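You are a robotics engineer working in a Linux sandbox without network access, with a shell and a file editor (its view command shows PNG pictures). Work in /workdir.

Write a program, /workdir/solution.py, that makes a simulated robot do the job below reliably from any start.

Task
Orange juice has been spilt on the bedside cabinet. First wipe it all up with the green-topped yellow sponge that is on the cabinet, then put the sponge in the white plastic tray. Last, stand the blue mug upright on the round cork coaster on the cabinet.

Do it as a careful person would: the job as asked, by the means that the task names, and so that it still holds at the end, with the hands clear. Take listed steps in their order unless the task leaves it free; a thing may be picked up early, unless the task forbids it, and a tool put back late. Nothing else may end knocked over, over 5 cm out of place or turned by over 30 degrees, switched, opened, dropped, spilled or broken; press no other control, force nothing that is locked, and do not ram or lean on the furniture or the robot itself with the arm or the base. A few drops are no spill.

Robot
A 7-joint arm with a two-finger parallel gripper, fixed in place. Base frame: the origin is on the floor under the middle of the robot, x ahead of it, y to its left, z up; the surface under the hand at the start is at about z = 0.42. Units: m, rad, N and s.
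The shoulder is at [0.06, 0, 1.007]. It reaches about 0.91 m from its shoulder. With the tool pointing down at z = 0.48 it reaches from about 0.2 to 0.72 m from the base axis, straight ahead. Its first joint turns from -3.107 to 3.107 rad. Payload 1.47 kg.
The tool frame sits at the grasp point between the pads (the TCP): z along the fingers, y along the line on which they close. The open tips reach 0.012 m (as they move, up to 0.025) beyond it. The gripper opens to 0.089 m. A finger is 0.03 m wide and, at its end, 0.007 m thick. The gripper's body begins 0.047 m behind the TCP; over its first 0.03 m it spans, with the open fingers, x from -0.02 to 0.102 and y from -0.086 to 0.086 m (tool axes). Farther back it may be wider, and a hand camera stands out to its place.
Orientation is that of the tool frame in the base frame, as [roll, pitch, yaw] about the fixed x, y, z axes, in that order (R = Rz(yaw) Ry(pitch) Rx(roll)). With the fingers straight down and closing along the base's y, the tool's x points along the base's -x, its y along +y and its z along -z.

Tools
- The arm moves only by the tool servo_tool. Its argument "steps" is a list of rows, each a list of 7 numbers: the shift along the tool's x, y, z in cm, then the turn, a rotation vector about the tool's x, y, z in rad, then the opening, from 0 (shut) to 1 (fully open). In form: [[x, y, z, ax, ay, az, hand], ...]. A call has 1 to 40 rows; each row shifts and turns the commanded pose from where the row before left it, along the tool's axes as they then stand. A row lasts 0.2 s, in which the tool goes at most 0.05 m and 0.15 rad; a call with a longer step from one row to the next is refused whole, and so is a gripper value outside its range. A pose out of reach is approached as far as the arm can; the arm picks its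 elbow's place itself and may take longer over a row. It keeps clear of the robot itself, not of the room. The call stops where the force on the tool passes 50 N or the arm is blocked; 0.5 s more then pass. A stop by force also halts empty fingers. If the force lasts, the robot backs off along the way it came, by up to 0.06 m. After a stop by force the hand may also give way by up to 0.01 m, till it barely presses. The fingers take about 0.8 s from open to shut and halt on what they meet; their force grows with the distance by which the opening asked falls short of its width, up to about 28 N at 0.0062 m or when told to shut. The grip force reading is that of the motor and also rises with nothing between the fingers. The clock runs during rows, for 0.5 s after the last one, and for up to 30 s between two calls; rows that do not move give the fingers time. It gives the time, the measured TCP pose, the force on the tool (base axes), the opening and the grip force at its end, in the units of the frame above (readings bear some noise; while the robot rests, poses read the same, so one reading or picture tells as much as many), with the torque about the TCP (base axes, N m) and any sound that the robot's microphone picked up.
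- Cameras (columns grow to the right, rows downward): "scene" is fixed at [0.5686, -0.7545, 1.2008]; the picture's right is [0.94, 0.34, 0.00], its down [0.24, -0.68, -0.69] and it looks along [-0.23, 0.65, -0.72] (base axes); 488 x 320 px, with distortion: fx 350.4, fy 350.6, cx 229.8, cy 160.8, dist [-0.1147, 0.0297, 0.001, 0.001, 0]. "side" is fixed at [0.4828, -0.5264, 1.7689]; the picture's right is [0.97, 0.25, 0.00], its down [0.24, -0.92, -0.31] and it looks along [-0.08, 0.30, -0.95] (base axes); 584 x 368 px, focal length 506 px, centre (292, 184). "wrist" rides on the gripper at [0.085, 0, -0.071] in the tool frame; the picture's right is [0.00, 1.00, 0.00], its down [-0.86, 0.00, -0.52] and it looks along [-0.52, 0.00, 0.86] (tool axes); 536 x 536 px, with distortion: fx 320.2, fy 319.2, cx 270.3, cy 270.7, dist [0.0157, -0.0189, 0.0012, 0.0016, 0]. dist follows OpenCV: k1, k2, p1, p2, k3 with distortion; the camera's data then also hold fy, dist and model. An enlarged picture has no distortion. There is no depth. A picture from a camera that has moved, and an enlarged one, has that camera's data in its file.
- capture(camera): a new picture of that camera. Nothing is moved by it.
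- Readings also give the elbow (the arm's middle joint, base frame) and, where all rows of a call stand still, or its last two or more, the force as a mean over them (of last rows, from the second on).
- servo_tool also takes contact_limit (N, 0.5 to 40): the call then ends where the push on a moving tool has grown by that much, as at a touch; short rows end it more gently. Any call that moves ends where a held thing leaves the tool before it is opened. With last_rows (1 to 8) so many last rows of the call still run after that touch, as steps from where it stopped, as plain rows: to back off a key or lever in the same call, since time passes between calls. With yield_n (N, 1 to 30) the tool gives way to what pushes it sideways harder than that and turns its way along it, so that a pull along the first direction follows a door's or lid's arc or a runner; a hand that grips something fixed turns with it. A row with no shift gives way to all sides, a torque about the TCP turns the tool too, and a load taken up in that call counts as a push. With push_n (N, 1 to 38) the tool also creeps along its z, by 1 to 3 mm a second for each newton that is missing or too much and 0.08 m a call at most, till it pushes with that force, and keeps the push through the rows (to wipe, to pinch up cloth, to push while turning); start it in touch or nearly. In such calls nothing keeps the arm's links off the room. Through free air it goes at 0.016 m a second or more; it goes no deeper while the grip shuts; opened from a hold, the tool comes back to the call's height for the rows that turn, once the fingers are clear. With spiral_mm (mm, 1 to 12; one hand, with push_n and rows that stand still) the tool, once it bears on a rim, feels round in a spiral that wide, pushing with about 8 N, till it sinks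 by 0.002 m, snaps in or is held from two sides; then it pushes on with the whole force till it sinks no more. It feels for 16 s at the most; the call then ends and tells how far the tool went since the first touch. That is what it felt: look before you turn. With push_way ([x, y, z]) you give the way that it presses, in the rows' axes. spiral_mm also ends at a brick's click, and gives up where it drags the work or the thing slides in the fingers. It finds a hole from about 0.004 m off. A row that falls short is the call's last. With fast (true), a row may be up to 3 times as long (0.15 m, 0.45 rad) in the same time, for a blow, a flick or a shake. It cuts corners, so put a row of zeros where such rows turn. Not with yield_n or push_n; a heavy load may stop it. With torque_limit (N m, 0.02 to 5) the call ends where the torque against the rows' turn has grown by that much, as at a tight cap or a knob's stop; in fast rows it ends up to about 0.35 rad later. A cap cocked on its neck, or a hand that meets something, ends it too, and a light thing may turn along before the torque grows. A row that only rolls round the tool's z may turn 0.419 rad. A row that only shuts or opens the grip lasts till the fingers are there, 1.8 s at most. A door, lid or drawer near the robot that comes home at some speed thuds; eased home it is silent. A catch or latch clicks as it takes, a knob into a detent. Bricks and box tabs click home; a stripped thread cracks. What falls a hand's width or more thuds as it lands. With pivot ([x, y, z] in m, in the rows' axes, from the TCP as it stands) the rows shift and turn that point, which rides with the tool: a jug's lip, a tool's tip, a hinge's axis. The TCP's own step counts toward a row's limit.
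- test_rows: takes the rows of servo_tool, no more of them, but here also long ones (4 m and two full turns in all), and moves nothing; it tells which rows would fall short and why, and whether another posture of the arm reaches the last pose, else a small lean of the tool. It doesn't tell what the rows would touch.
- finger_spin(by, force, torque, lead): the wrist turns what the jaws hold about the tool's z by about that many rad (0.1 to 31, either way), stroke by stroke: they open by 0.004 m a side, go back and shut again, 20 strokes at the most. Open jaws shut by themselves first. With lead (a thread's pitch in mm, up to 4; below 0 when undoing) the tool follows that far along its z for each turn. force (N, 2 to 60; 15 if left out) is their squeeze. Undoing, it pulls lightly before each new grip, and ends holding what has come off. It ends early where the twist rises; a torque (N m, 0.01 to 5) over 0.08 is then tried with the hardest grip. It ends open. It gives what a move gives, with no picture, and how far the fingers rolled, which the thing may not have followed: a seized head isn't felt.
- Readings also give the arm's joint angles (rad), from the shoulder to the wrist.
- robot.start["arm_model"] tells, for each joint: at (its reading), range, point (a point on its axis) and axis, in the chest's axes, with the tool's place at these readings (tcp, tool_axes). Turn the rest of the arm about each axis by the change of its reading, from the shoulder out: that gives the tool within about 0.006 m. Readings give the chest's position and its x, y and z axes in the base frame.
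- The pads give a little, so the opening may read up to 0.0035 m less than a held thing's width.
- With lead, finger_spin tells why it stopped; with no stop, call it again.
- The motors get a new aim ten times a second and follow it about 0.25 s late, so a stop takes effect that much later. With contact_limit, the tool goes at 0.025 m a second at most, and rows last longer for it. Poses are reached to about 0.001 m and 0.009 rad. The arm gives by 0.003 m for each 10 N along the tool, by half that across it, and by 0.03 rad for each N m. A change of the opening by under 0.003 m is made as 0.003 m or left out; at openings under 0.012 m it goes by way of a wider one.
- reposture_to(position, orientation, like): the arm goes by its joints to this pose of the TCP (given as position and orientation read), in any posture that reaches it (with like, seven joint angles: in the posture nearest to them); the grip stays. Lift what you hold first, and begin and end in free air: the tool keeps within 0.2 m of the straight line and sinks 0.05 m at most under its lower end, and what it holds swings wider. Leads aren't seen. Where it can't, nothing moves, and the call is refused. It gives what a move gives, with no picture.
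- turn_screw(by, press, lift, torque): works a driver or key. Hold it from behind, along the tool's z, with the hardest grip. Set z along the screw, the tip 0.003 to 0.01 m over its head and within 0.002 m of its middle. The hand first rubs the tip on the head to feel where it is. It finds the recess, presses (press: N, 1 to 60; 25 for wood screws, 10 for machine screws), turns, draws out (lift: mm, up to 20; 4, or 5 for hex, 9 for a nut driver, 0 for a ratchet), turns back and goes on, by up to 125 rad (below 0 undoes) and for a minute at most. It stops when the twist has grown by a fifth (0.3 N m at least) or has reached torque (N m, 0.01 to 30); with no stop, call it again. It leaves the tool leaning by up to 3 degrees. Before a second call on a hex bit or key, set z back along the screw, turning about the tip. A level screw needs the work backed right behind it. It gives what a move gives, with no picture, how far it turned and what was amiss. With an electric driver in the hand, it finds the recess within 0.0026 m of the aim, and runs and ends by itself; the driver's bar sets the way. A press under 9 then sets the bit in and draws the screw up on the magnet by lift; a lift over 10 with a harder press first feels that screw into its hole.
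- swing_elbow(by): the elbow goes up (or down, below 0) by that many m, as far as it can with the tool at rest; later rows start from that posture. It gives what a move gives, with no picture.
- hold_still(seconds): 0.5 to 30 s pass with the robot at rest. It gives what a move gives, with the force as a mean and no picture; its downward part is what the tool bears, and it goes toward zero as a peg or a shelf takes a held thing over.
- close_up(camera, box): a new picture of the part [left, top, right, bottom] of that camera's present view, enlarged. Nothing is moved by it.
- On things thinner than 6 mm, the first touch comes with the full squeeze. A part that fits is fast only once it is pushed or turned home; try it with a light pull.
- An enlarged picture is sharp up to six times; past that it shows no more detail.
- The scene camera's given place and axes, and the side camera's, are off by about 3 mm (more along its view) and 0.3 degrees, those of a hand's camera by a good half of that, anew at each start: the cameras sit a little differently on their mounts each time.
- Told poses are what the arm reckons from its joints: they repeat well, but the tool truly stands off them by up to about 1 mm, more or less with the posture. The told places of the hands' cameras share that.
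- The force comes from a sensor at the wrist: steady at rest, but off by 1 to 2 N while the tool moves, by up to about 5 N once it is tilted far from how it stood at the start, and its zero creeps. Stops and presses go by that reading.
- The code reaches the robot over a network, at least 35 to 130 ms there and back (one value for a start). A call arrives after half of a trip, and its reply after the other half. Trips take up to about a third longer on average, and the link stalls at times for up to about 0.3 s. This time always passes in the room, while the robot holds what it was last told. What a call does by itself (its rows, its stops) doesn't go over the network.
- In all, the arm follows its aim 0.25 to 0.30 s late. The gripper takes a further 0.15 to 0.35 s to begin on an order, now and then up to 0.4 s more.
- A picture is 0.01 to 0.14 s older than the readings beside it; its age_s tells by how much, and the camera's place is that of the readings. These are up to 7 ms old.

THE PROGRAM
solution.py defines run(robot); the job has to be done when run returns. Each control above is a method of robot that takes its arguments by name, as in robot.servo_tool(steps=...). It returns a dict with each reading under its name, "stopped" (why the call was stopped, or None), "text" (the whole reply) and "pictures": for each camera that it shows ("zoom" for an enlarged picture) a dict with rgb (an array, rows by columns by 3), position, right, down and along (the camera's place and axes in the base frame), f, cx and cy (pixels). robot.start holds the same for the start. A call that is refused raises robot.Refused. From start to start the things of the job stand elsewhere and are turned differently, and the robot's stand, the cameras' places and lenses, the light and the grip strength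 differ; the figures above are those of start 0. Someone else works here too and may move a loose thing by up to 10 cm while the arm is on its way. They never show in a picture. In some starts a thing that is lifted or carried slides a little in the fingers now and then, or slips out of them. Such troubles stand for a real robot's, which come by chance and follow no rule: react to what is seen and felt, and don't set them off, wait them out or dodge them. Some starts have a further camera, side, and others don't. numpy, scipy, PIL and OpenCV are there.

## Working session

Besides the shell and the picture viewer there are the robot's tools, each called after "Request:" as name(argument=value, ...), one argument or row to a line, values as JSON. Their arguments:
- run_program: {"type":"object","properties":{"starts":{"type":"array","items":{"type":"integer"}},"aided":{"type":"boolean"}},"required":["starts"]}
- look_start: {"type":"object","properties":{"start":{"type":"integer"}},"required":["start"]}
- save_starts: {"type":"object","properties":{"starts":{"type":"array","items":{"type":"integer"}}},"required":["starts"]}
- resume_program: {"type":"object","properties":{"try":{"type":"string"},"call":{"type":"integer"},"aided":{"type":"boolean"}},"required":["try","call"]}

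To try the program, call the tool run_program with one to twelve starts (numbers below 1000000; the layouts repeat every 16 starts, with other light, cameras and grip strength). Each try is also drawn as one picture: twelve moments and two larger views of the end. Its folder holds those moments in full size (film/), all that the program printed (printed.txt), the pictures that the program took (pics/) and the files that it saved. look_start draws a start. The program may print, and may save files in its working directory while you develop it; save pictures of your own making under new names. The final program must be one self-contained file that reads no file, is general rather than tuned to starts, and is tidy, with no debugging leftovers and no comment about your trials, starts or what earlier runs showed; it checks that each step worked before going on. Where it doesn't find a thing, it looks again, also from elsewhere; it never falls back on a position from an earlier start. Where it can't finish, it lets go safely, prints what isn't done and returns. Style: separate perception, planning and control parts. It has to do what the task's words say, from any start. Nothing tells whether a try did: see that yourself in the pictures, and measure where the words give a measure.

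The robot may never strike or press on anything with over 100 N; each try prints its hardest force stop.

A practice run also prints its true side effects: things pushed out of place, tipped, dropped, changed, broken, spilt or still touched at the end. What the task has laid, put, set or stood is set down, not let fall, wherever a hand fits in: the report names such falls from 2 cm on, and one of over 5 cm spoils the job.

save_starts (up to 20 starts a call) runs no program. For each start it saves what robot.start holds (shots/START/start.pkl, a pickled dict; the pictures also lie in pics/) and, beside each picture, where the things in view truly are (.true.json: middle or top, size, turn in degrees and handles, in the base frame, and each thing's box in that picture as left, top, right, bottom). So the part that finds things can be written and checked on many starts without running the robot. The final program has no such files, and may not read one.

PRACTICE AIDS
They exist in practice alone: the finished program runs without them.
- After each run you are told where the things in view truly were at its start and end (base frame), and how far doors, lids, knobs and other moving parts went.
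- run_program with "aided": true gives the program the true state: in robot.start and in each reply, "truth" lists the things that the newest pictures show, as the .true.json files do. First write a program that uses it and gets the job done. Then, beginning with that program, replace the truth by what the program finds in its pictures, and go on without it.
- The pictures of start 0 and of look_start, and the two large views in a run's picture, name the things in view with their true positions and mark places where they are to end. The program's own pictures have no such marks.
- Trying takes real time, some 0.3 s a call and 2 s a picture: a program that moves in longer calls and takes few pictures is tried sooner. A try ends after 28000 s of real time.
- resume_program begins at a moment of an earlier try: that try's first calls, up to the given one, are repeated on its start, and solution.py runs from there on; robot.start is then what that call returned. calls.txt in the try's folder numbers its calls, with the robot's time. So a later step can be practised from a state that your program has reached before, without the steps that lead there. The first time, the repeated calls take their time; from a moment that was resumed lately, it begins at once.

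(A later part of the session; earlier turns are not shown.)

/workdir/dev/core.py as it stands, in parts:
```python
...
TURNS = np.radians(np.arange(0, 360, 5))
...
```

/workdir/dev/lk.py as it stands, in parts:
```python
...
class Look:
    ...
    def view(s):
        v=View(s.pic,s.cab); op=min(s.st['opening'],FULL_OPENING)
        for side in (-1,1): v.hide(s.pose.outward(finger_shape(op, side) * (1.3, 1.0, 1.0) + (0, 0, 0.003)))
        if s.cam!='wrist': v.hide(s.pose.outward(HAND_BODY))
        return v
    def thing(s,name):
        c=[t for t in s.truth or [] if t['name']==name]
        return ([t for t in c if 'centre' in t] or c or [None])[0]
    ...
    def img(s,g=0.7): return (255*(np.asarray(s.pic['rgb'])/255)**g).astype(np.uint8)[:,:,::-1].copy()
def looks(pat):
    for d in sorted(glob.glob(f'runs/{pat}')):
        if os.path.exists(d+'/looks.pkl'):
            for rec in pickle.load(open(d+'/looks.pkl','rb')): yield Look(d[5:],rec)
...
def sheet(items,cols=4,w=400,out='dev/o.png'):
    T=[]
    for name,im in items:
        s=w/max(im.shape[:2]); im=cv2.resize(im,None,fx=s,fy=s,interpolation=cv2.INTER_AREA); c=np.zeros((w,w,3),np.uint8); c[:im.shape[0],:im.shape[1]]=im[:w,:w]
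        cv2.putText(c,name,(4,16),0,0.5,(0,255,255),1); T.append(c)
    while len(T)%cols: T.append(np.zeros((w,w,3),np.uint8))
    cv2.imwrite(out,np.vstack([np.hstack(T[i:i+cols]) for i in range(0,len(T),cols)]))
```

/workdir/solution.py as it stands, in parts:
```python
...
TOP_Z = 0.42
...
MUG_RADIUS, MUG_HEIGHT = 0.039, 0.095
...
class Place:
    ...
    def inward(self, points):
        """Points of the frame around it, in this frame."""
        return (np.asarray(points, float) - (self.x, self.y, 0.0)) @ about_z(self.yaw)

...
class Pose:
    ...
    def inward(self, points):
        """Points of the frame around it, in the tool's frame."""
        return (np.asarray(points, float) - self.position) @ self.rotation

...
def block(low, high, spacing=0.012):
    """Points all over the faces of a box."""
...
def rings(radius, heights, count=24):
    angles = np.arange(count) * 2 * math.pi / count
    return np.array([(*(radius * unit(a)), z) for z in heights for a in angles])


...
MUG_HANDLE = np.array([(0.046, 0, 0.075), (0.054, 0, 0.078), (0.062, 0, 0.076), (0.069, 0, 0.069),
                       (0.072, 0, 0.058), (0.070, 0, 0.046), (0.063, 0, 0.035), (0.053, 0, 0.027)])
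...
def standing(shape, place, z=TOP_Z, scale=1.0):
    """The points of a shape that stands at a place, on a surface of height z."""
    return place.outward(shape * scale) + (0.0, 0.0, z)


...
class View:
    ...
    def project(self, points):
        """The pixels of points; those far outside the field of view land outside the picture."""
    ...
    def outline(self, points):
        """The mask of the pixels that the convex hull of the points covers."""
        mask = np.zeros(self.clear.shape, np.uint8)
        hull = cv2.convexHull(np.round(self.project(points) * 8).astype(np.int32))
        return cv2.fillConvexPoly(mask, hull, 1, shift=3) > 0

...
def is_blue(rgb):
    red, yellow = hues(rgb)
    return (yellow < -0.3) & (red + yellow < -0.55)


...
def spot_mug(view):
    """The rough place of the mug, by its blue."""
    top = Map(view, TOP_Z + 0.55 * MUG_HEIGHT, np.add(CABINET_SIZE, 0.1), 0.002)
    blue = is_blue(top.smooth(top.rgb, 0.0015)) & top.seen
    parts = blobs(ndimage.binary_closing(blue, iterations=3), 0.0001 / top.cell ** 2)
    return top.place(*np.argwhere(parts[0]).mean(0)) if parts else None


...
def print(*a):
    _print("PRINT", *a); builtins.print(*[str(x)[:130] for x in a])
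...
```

View /workdir/runs/020_start108/film.png

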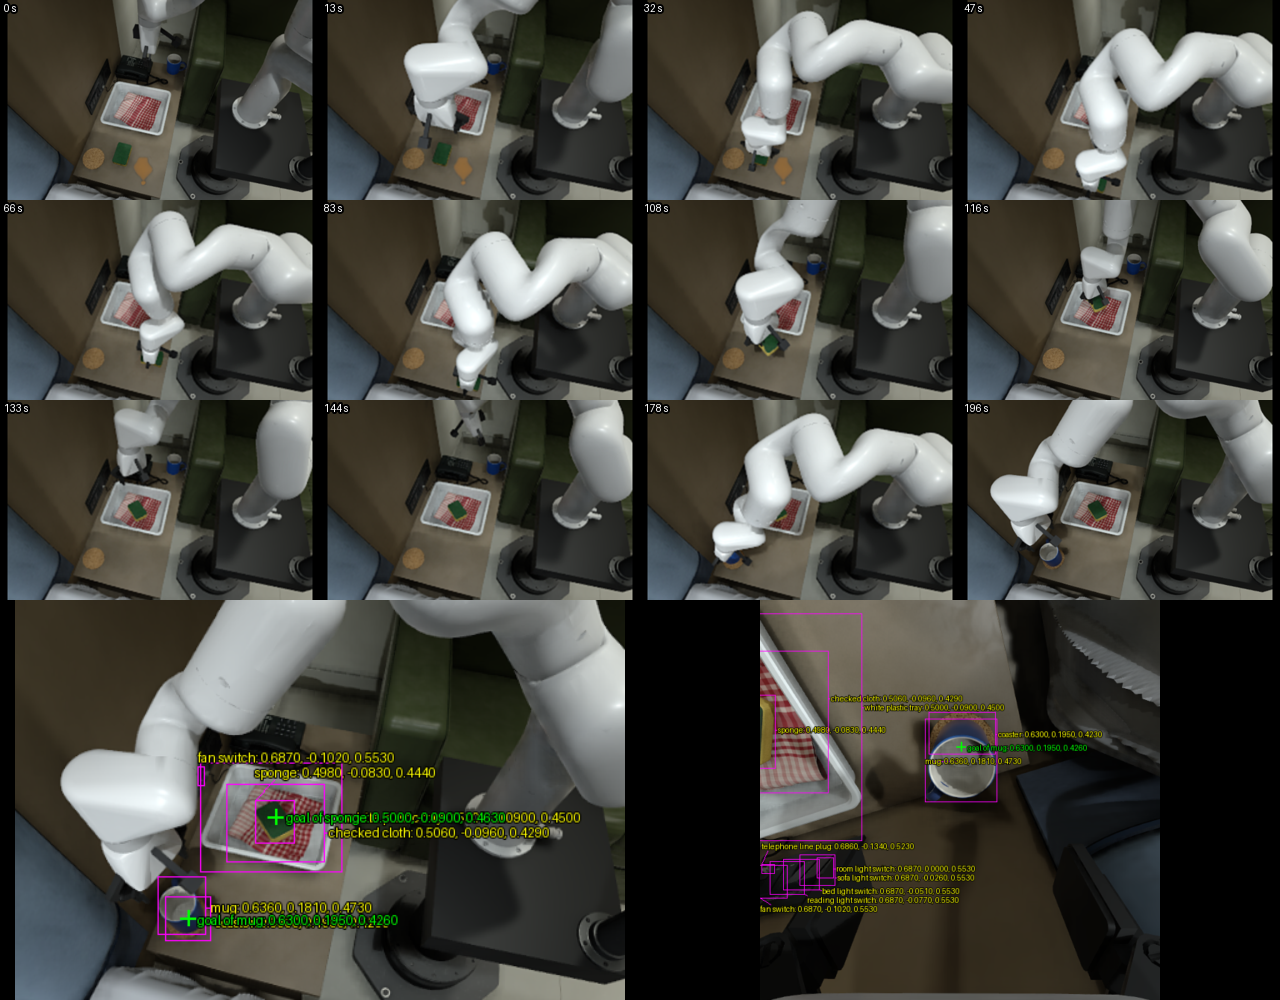

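View /workdir/dev/o.png

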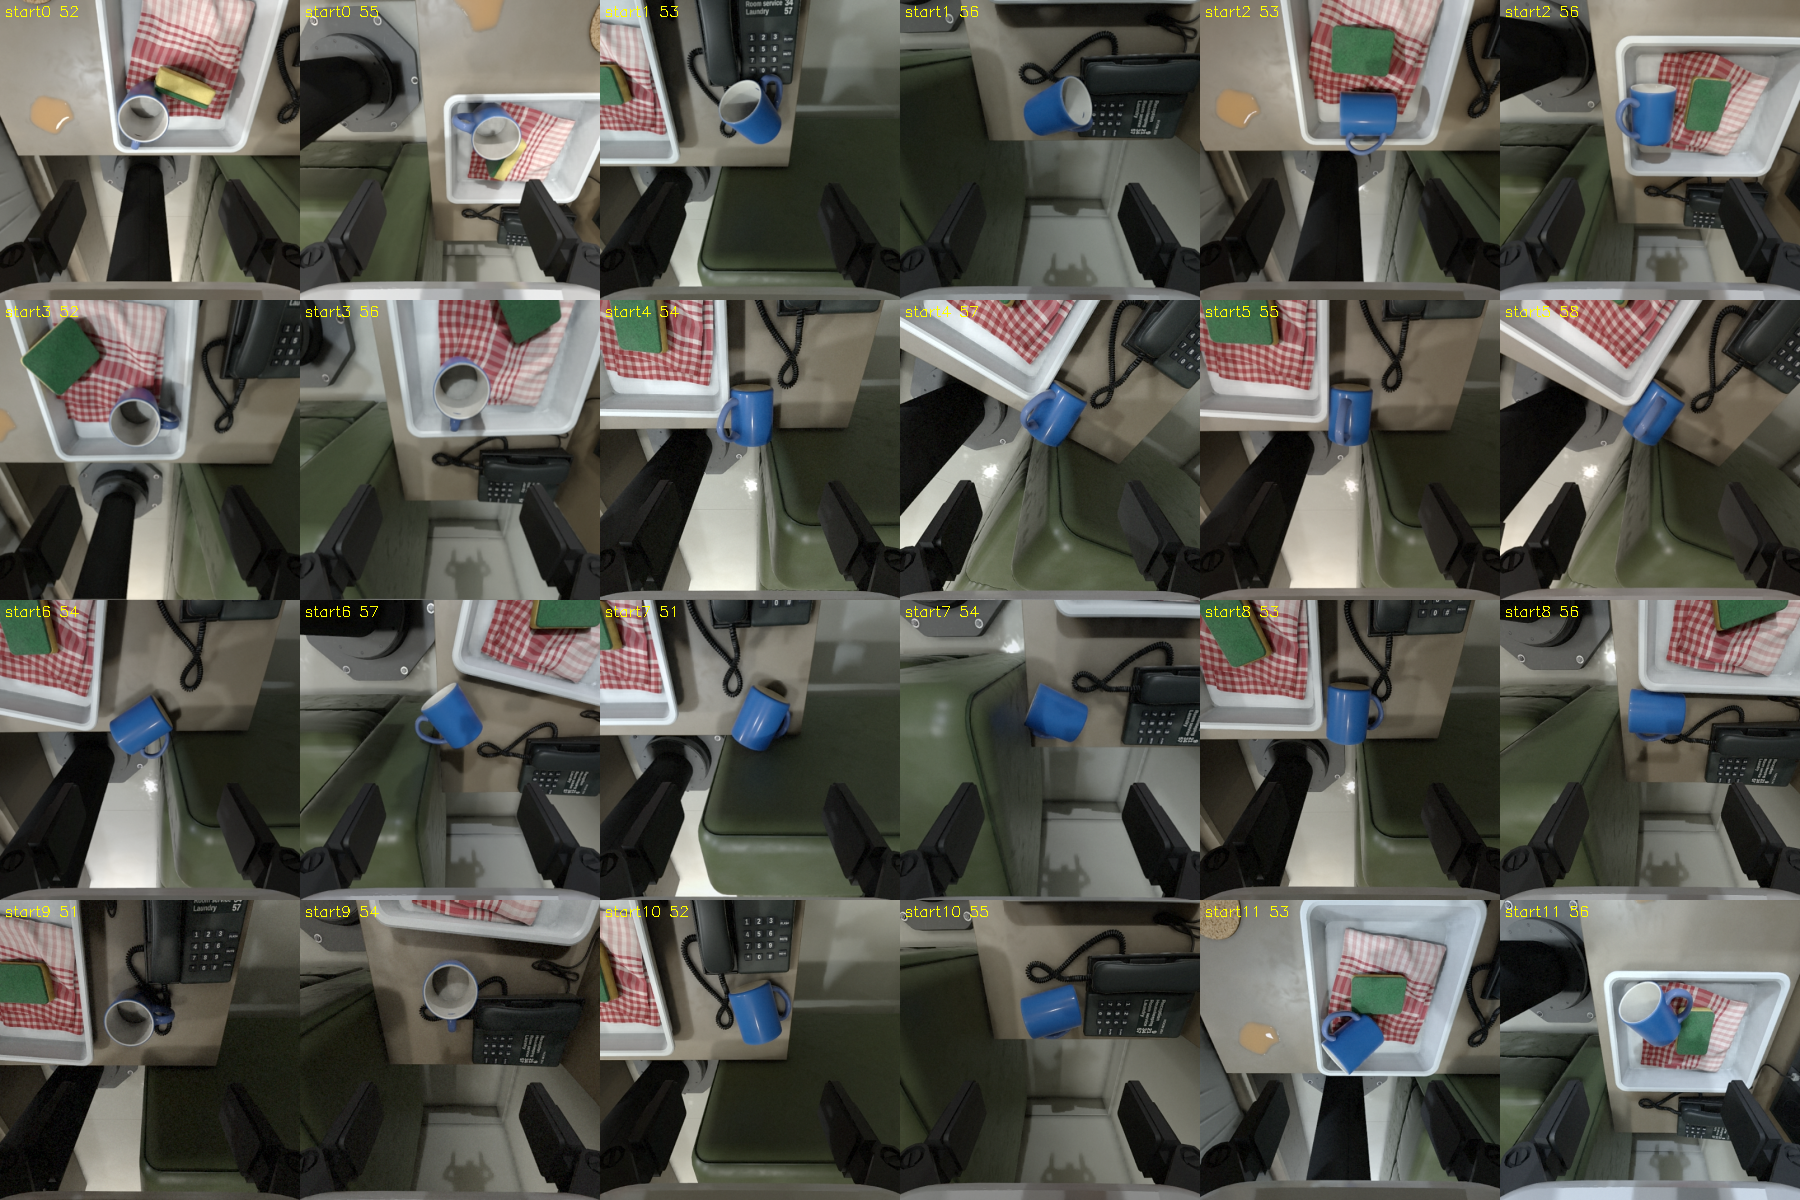

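```bash
cd /workdir && cp solution.py dev/sol_020.py && cat > dev/t11.py <<'E'
import sys,time; sys.path.insert(0,'dev')
from lk import *
ENDS=[rings(MUG_RADIUS-0.0005,(z,)) for z in (0.003,MUG_HEIGHT-0.001)]
GRIP=np.vstack([[(0.039,0,0.071)],MUG_HANDLE,[(0.039,0,0.022)]])
def drawn(view,pos,R):
    mask=np.zeros(view.clear.shape,np.uint8)
    ends=[np.round(view.project(e@R.T+pos)*8).astype(np.int32) for e in ENDS]
    cv2.fillConvexPoly(mask,cv2.convexHull(np.vstack(ends)),1,shift=3)
    w=0.011*view.focal[0]/np.linalg.norm(view.origin-pos)
    cv2.polylines(mask,[np.round(view.project(GRIP@R.T+pos)*8).astype(np.int32)],False,1,max(1,round(w)),shift=3)
    h=(view.origin-pos)@R[:,2]
    if not 0<h<MUG_HEIGHT: cv2.fillConvexPoly(mask,cv2.convexHull(ends[int(h>0)]),0,shift=3)
    return mask
def fit(views,near):
    box=standing(block((-0.11,-0.11,0),(0.11,0.11,0.13),0.2),near)
    blues=[(is_blue(cv2.GaussianBlur(v.rgb,(0,0),0.8))&v.outline(box)).astype(np.uint8)&v.clear for v in views]
    mids=[np.argwhere(b).mean(0)[::-1] for b in blues]
    c=optimize.least_squares(lambda p:np.concatenate([v.project(p)-m for v,m in zip(views,mids)]),(near.x,near.y,TOP_Z+0.05),x_scale=0.01).x
    def un(p):
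        R=Rotation.from_rotvec(p[3:]).as_matrix(); return p[:3]*0.05-R[:,2]*MUG_HEIGHT/2,R
    def mis(p):
        t=0
        for v,b in zip(views,blues):
            m=drawn(v,*un(p))&v.clear
            t+=cv2.countNonZero(m^b)/cv2.countNonZero(m|b)
        return t/len(views)
    S=[np.r_[c/0.05,Rotation.from_euler('ZYZ',(a,t,s),degrees=True).as_rotvec()] for t in (10,40,65,90) for a in range(0,360,30) for s in range(0,360,45)]
    S.sort(key=mis)
    def ref(p,step): return optimize.minimize(mis,p,method='Nelder-Mead',options=dict(initial_simplex=np.vstack([p,p+step*np.eye(6)]),xatol=0.01,fatol=0.002))
    r=min((ref(p,0.25) for p in S[:4]),key=lambda r:r.fun)
    r=ref(r.x,0.15)
    return (*un(r.x),r.fun)
if __name__=='__main__':
  by={}
  for l in looks('019_*'): by.setdefault(l.run,[]).append(l)
  items=[]
  for r in sorted(by,key=lambda r:int(r.split('start')[1])):
    ls=[l for l in by[r] if l.cam=='wrist'][-4:]
    use=[ls[int(i)] for i in sys.argv[1]]
    near=spot_mug(use[0].view)
    t0=time.time(); pos,R,f=fit([l.view for l in use],near)
    t=ls[0].thing('mug'); cab=ls[0].cab
    c=cab.inward(t['centre']); h=cab.inward(t['handles'][0]); 
    hue=[]
    for l in ls:
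        v=l.view; hh=(v.origin-pos)@R[:,2]
        if not -0.02<hh<MUG_HEIGHT+0.02:
            m=v.outline((ENDS[int(hh>0)]*(0.85,0.85,1))@R.T+pos); rgb=np.median(v.rgb[m],0)
            hue.append((int(hh>0),int(m.sum()),round(float(np.log((rgb[0]+4)/(rgb[2]+4))),2),int(rgb[1])))
    print(r,'%.1fs mis %.2f'%(time.time()-t0,f),'err',np.round((pos+R@(0.019,0,0.0475)-c)*1000),'tilt',round(np.degrees(np.arccos(R[2,2]))),t['tilt'],'h',np.round((h-pos)@R,3),hue)
    for l in use[:2]:
        im=l.img(); m=drawn(l.view,pos,R); cs,_=cv2.findContours(m,cv2.RETR_LIST,cv2.CHAIN_APPROX_NONE); cv2.drawContours(im,cs,-1,(0,0,255),1)
        u=l.view.project(c).astype(int); im=cv2.copyMakeBorder(im,100,100,100,100,0)[u[1]:u[1]+200,u[0]:u[0]+200]
        items.append((r[4:],im))
  sheet(items,6,260)
E
python3 dev/t11.py 01; python3 dev/t11.py 03
```

```text
019_start0 0.4s mis 0.63 err [ -7.  -1. -13.] tilt 12 3 h [ 0.069 -0.001  0.057] [(1, 4301, 0.09, 97), (1, 3107, 0.07, 141), (1, 4009, 0.11, 80), (1, 2501, 0.13, 104)]
019_start1 0.5s mis 0.09 err [ 3. -1.  1.] tilt 56 57 h [0.07  0.001 0.053] [(1, 3248, 0.02, 102), (1, 2660, 0.0, 115), (1, 672, 0.02, 134), (1, 2269, 0.0, 130)]
019_start2 0.3s mis 0.11 err [-1.  3. -5.] tilt 92 90 h [0.076 0.004 0.05 ] [(1, 723, 0.07, 167), (0, 999, 0.04, 79), (1, 373, 0.03, 149)]
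019_start3 0.4s mis 0.65 err [-34. -28. -30.] tilt 19 2 h [ 0.058 -0.004  0.08 ] [(1, 3093, -0.08, 97), (1, 4313, -0.08, 125), (1, 2227, -0.1, 114), (1, 4107, -0.12, 124)]
019_start4 0.4s mis 0.14 err [ -8. -16. -31.] tilt 78 89 h [-0.06  -0.034  0.063] [(1, 323, -0.92, 62)]
019_start5 0.4s mis 0.08 err [ -8.  -2. -37.] tilt 98 89 h [-0.068  0.019  0.035] []
019_start6 0.3s mis 0.12 err [16. 12. 18.] tilt 88 89 h [-0.012 -0.069  0.052] [(0, 355, -0.17, 34), (1, 794, 0.01, 159), (0, 550, -0.26, 36), (1, 505, 0.01, 159)]
019_start7 0.3s mis 0.09 err [0. 1. 1.] tilt 91 89 h [0.074 0.002 0.058] [(0, 796, -0.55, 51)]
019_start8 0.4s mis 0.10 err [  0.  15. -11.] tilt 85 89 h [0.029 0.065 0.055] [(0, 444, 0.44, 35)]
019_start9 0.4s mis 0.65 err [ -8.  -9. -12.] tilt 11 0 h [ 0.068 -0.     0.062] [(1, 3656, 0.17, 39), (1, 4886, 0.13, 68), (1, 2372, 0.11, 42), (1, 4383, 0.12, 72)]
019_start10 0.3s mis 0.09 err [-3. 12. 23.] tilt 97 89 h [-0.018  0.068  0.045] [(1, 325, 0.3, 57), (0, 313, -1.2, 50)]
019_start11 0.3s mis 0.30 err [  3. -17.  -1.] tilt 60 59 h [-0.018  0.02   0.   ] [(1, 501, -0.09, 86), (1, 2910, -1.85, 63), (1, 1314, -0.6, 64)]
019_start0 0.4s mis 0.58 err [-0.  3. 13.] tilt 13 3 h [0.073 0.001 0.052] [(1, 4056, 0.1, 97), (1, 4511, 0.07, 145), (1, 4565, 0.12, 81), (1, 3965, 0.11, 115)]
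019_start1 0.5s mis 0.09 err [ 3. -0.  1.] tilt 57 57 h [0.071 0.002 0.054] [(1, 3243, 0.02, 101), (1, 2654, 0.0, 114), (1, 688, 0.02, 133), (1, 2265, 0.0, 129)]
019_start2 0.3s mis 0.10 err [-2.  3. -6.] tilt 91 90 h [0.076 0.006 0.051] [(1, 773, 0.06, 166), (0, 956, 0.05, 79), (1, 410, 0.03, 149)]
019_start3 0.4s mis 0.65 err [-32. -25. -27.] tilt 16 2 h [ 0.061 -0.007  0.072] [(1, 2811, -0.08, 101), (1, 4408, -0.08, 124), (1, 2213, -0.09, 116), (1, 4456, -0.1, 130)]
019_start4 0.4s mis 0.08 err [-2.  3. -1.] tilt 77 89 h [ 0.07  -0.001  0.061] [(1, 337, -0.57, 58)]
019_start5 0.4s mis 0.09 err [ -9.  -1. -38.] tilt 100 89 h [-0.068  0.023  0.035] []
019_start6 0.4s mis 0.12 err [19. 14. 19.] tilt 89 89 h [-0.023 -0.066  0.053] [(0, 411, -0.44, 34), (1, 747, 0.02, 161), (0, 600, -0.6, 36), (1, 450, 0.01, 162)]
019_start7 0.3s mis 0.12 err [-2.  5. -1.] tilt 96 89 h [ 0.072 -0.022  0.045] [(1, 348, -0.8, 39), (0, 499, -0.96, 50)]
019_start8 0.3s mis 0.12 err [ 3. 15. 26.] tilt 92 89 h [-0.025  0.066  0.038] [(1, 673, 0.47, 33)]
019_start9 0.4s mis 0.72 err [-24. -25. -27.] tilt 18 0 h [ 0.062 -0.005  0.076] [(1, 2976, 0.15, 44), (1, 4221, 0.17, 69), (1, 2185, -0.04, 44), (1, 3919, 0.18, 66)]
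019_start10 0.3s mis 0.10 err [ -8.  15. -14.] tilt 96 89 h [ 0.027 -0.065  0.043] [(1, 349, 0.3, 57), (0, 303, -1.24, 51)]
019_start11 0.4s mis 0.24 err [-21.  -1. -24.] tilt 59 59 h [-0.032 -0.061  0.057] [(1, 369, -0.08, 181), (1, 2982, -0.02, 179), (1, 3278, -0.03, 157)]
```

View /workdir/dev/o.png

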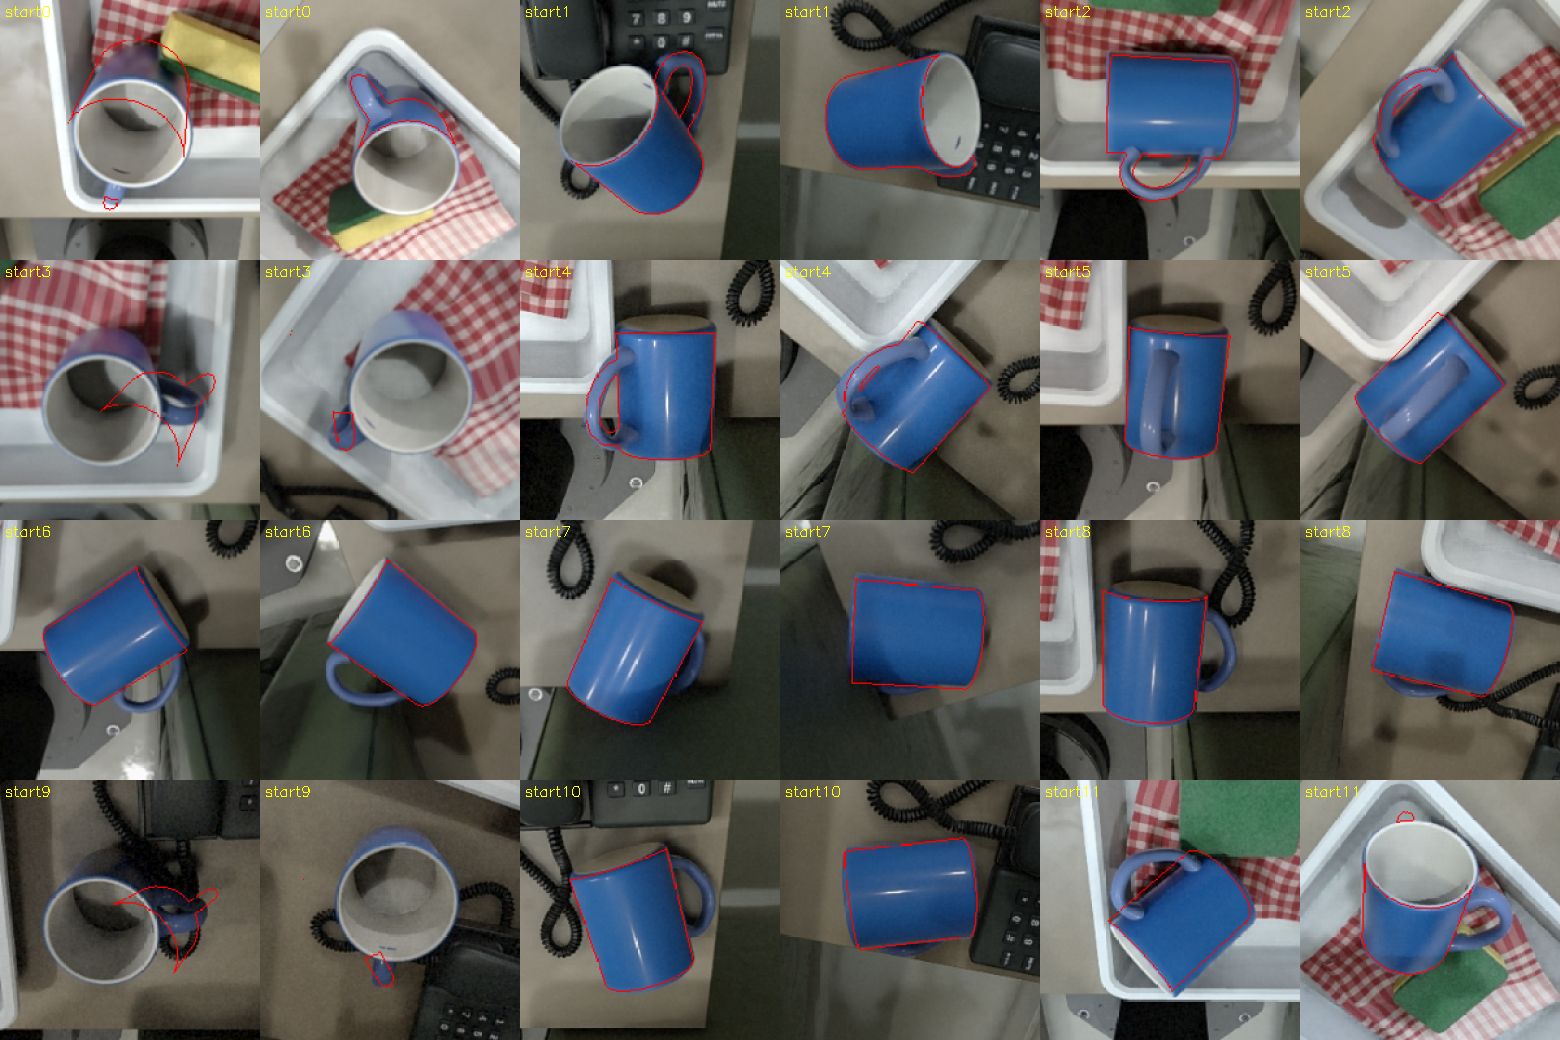

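```bash
cd /workdir && cat > dev/t11.py <<'E'
import sys,time; sys.path.insert(0,'dev')
from lk import *
ENDS=[rings(MUG_RADIUS-0.0003,(z,)) for z in (0.002,MUG_HEIGHT-0.001)]
GRIP=np.vstack([[(0.039,0,0.071)],MUG_HANDLE,[(0.039,0,0.022)]])
def drawn(view,pos,R):
    mask=np.zeros(view.clear.shape,np.uint8)
    px=lambda P: np.round(view.project(P@R.T+pos)*8).astype(np.int32)
    cv2.fillConvexPoly(mask,cv2.convexHull(px(np.vstack(ENDS))),1,shift=3)
    w=0.011*view.focal[0]/np.linalg.norm(view.origin-pos)
    cv2.polylines(mask,[px(GRIP)],False,1,max(1,round(w)),shift=3)
    h=(view.origin-pos)@R[:,2]
    if not 0<h<MUG_HEIGHT: cv2.fillConvexPoly(mask,cv2.convexHull(px(ENDS[int(h>0)]*(0.96,0.96,1))),0,shift=3)
    return mask
def fit(views,near):
    box=standing(block((-0.11,-0.11,0),(0.11,0.11,0.13),0.2),near)
    blues=[(is_blue(cv2.GaussianBlur(v.rgb,(0,0),0.8))&v.outline(box)).astype(np.uint8)&v.clear for v in views]
    mids=[np.argwhere(b).mean(0)[::-1] for b in blues]
    c=optimize.least_squares(lambda p:np.concatenate([v.project(p)-m for v,m in zip(views,mids)]),(near.x,near.y,TOP_Z+0.05),x_scale=0.01).x
    def un(p):
        R=Rotation.from_euler('ZYZ',p[3:]).as_matrix(); return p[:3]*0.05-R[:,2]*MUG_HEIGHT/2,R
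    def mis(p):
        t=0
        for v,b in zip(views,blues):
            m=drawn(v,*un(p))&v.clear
            t+=cv2.countNonZero(m^b)/cv2.countNonZero(m|b)
        return t/len(views)
    S=[np.r_[c/0.05,np.radians((a,t,s))] for t in (10,40,65,90) for a in range(0,360,30) for s in range(0,360,90)]
    S.sort(key=mis)
    def ref(p,step):
        p=optimize.minimize(mis,p,method='Nelder-Mead',options=dict(initial_simplex=np.vstack([p,p+step*np.eye(6)]),xatol=0.01,fatol=0.001)).x
        return min((p+(0,0,0,0,f,s) for s in TURNS for f in (0,np.pi)),key=mis)
    p=min((ref(ref(p,0.25),0.15) for p in S[:4]),key=mis)
    for s in (0.15,-0.1): p=ref(p,s)
    return (*un(p),mis(p))
if __name__=='__main__':
  by={}
  for l in looks('019_*'): by.setdefault(l.run,[]).append(l)
  items=[]
  for r in sorted(by,key=lambda r:int(r.split('start')[1])):
    ls=[l for l in by[r] if l.cam=='wrist'][-4:]
    use=[ls[int(i)] for i in sys.argv[1]]
    near=spot_mug(use[0].view)
    t0=time.time(); pos,R,f=fit([l.view for l in use],near)
    t=ls[0].thing('mug'); cab=ls[0].cab
    c=cab.inward(t['centre']); h=cab.inward(t['handles'][0]); 
    hue=[]
    for l in ls:
        v=l.view; hh=(v.origin-pos)@R[:,2]
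        if not -0.02<hh<MUG_HEIGHT+0.02:
            m=v.outline((ENDS[int(hh>0)]*(0.85,0.85,1))@R.T+pos)&~is_blue(v.rgb); rgb=np.median(v.rgb[m],0)
            b=np.median(v.rgb[(drawn(v,pos,R)>0)&is_blue(v.rgb)],0)
            hue.append((int(hh>0),int(m.sum()),rgb.astype(int).tolist(),b.astype(int).tolist()))
    print(r[4:],'%.1fs mis %.2f'%(time.time()-t0,f),'err',np.round((pos+R@(0.019,0,0.0475)-c)*1000),'tilt',round(np.degrees(np.arccos(R[2,2]))),t['tilt'],'h',np.round((h-pos)@R,3),hue if len(sys.argv)>2 else '')
    for l in ls:
        im=l.img(); m=drawn(l.view,pos,R); cs,_=cv2.findContours(m,cv2.RETR_LIST,cv2.CHAIN_APPROX_NONE); cv2.drawContours(im,cs,-1,(0,0,255),1)
        u=l.view.project(c).astype(int); im=cv2.copyMakeBorder(im,100,100,100,100,0)[u[1]+10:u[1]+190,u[0]+10:u[0]+190]
        if t['tilt']>10: items.append((r[4:],im))
  sheet(items,8,220)
E
python3 dev/t11.py 01; python3 dev/t11.py 0123 h
```

```text
start0 1.4s mis 0.72 err [ -4.   9. -76.] tilt 43 3 h [-0.003 -0.061  0.116] 
start1 1.3s mis 0.13 err [ 4. -0.  2.] tilt 55 57 h [0.071 0.003 0.052] 
start2 1.1s mis 0.10 err [-1.  3. -7.] tilt 91 90 h [0.077 0.005 0.05 ] 
start3 1.2s mis 0.78 err [-23. -25. -35.] tilt 20 2 h [ 0.061 -0.005  0.078] 
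start4 1.0s mis 0.07 err [-2.  3. -2.] tilt 80 89 h [ 0.071 -0.002  0.06 ] 
start5 1.1s mis 0.08 err [-10.  -8. -41.] tilt 80 89 h [-0.075  0.004  0.061] 
start6 1.1s mis 0.09 err [-3. -0. -0.] tilt 88 89 h [ 0.069 -0.001  0.053] 
start7 1.1s mis 0.08 err [-2.  1. -1.] tilt 87 89 h [0.072 0.003 0.055] 
start8 1.0s mis 0.08 err [ 1. -2. -2.] tilt 87 89 h [0.07  0.003 0.056] 
start9 1.2s mis 0.75 err [-19. -21. -29.] tilt 20 0 h [ 0.065 -0.004  0.076] 
start10 1.0s mis 0.06 err [ 1. -1. -6.] tilt 86 89 h [0.069 0.006 0.054] 
start11 1.0s mis 0.31 err [  3. -18.  -4.] tilt 61 59 h [-0.02   0.022  0.001] 
start0 2.4s mis 0.62 err [-0. -1. -1.] tilt 10 3 h [ 0.072 -0.     0.062] [(1, 4068, [100, 97, 89], [62, 85, 131]), (1, 4130, [145, 144, 135], [47, 71, 119]), (1, 4387, [82, 79, 71], [43, 60, 95]), (1, 3568, [112, 109, 99], [55, 77, 125])]
start1 2.3s mis 0.11 err [ 3. -0.  1.] tilt 55 57 h [0.071 0.002 0.053] [(1, 3347, [96, 100, 94], [12, 40, 83]), (1, 2760, [108, 114, 108], [10, 43, 91]), (1, 744, [127, 132, 126], [11, 37, 80]), (1, 2358, [123, 129, 123], [12, 47, 101])]
start2 2.1s mis 0.11 err [-1.  3. -8.] tilt 90 90 h [0.078 0.008 0.052] [(1, 833, [166, 166, 156], [22, 66, 124]), (0, 611, [99, 86, 75], [25, 68, 126]), (1, 475, [149, 148, 143], [21, 60, 115])]
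start3 2.4s mis 0.71 err [-2. -4.  0.] tilt 4 2 h [0.069 0.001 0.05 ] [(1, 4340, [53, 51, 46], [28, 38, 62]), (1, 5744, [104, 107, 103], [42, 59, 98]), (1, 2762, [42, 41, 38], [23, 32, 54]), (1, 4710, [97, 100, 96], [40, 56, 91])]
start4 1.9s mis 0.10 err [-2.  3. -3.] tilt 81 89 h [ 0.072 -0.004  0.059] []
start5 2.1s mis 0.09 err [-1.  0. -1.] tilt 83 89 h [0.072 0.001 0.06 ] [(0, 349, [52, 43, 30], [22, 48, 91])]
start6 2.1s mis 0.11 err [-3. -0.  1.] tilt 88 89 h [ 0.07  -0.002  0.053] [(0, 263, [43, 39, 31], [19, 56, 113]), (1, 826, [157, 159, 155], [17, 55, 112]), (0, 359, [47, 41, 31], [19, 55, 112]), (1, 509, [156, 158, 155], [16, 55, 114])]
start7 1.9s mis 0.08 err [-1.  0. -3.] tilt 89 89 h [0.071 0.003 0.056] [(0, 388, [57, 52, 41], [28, 70, 132])]
start8 1.8s mis 0.10 err [ 0. -1. -1.] tilt 87 89 h [0.071 0.003 0.055] [(0, 602, [39, 34, 23], [22, 55, 105])]
start9 2.4s mis 0.63 err [ 2. -3.  2.] tilt 4 0 h [ 0.07  -0.     0.051] [(1, 4078, [42, 40, 35], [14, 19, 34]), (1, 5456, [74, 72, 65], [30, 41, 69]), (1, 2703, [47, 45, 40], [12, 18, 31]), (1, 4830, [78, 76, 68], [36, 51, 81])]
start10 1.8s mis 0.08 err [ 1. -1. -5.] tilt 88 89 h [0.07  0.006 0.055] [(0, 541, [60, 56, 43], [21, 56, 108])]
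start11 2.0s mis 0.16 err [ 2.  0. -2.] tilt 59 59 h [ 0.071 -0.     0.057] [(1, 401, [171, 181, 180], [15, 56, 118]), (1, 3093, [169, 178, 173], [26, 65, 128]), (1, 3375, [148, 156, 152], [31, 62, 116])]
```

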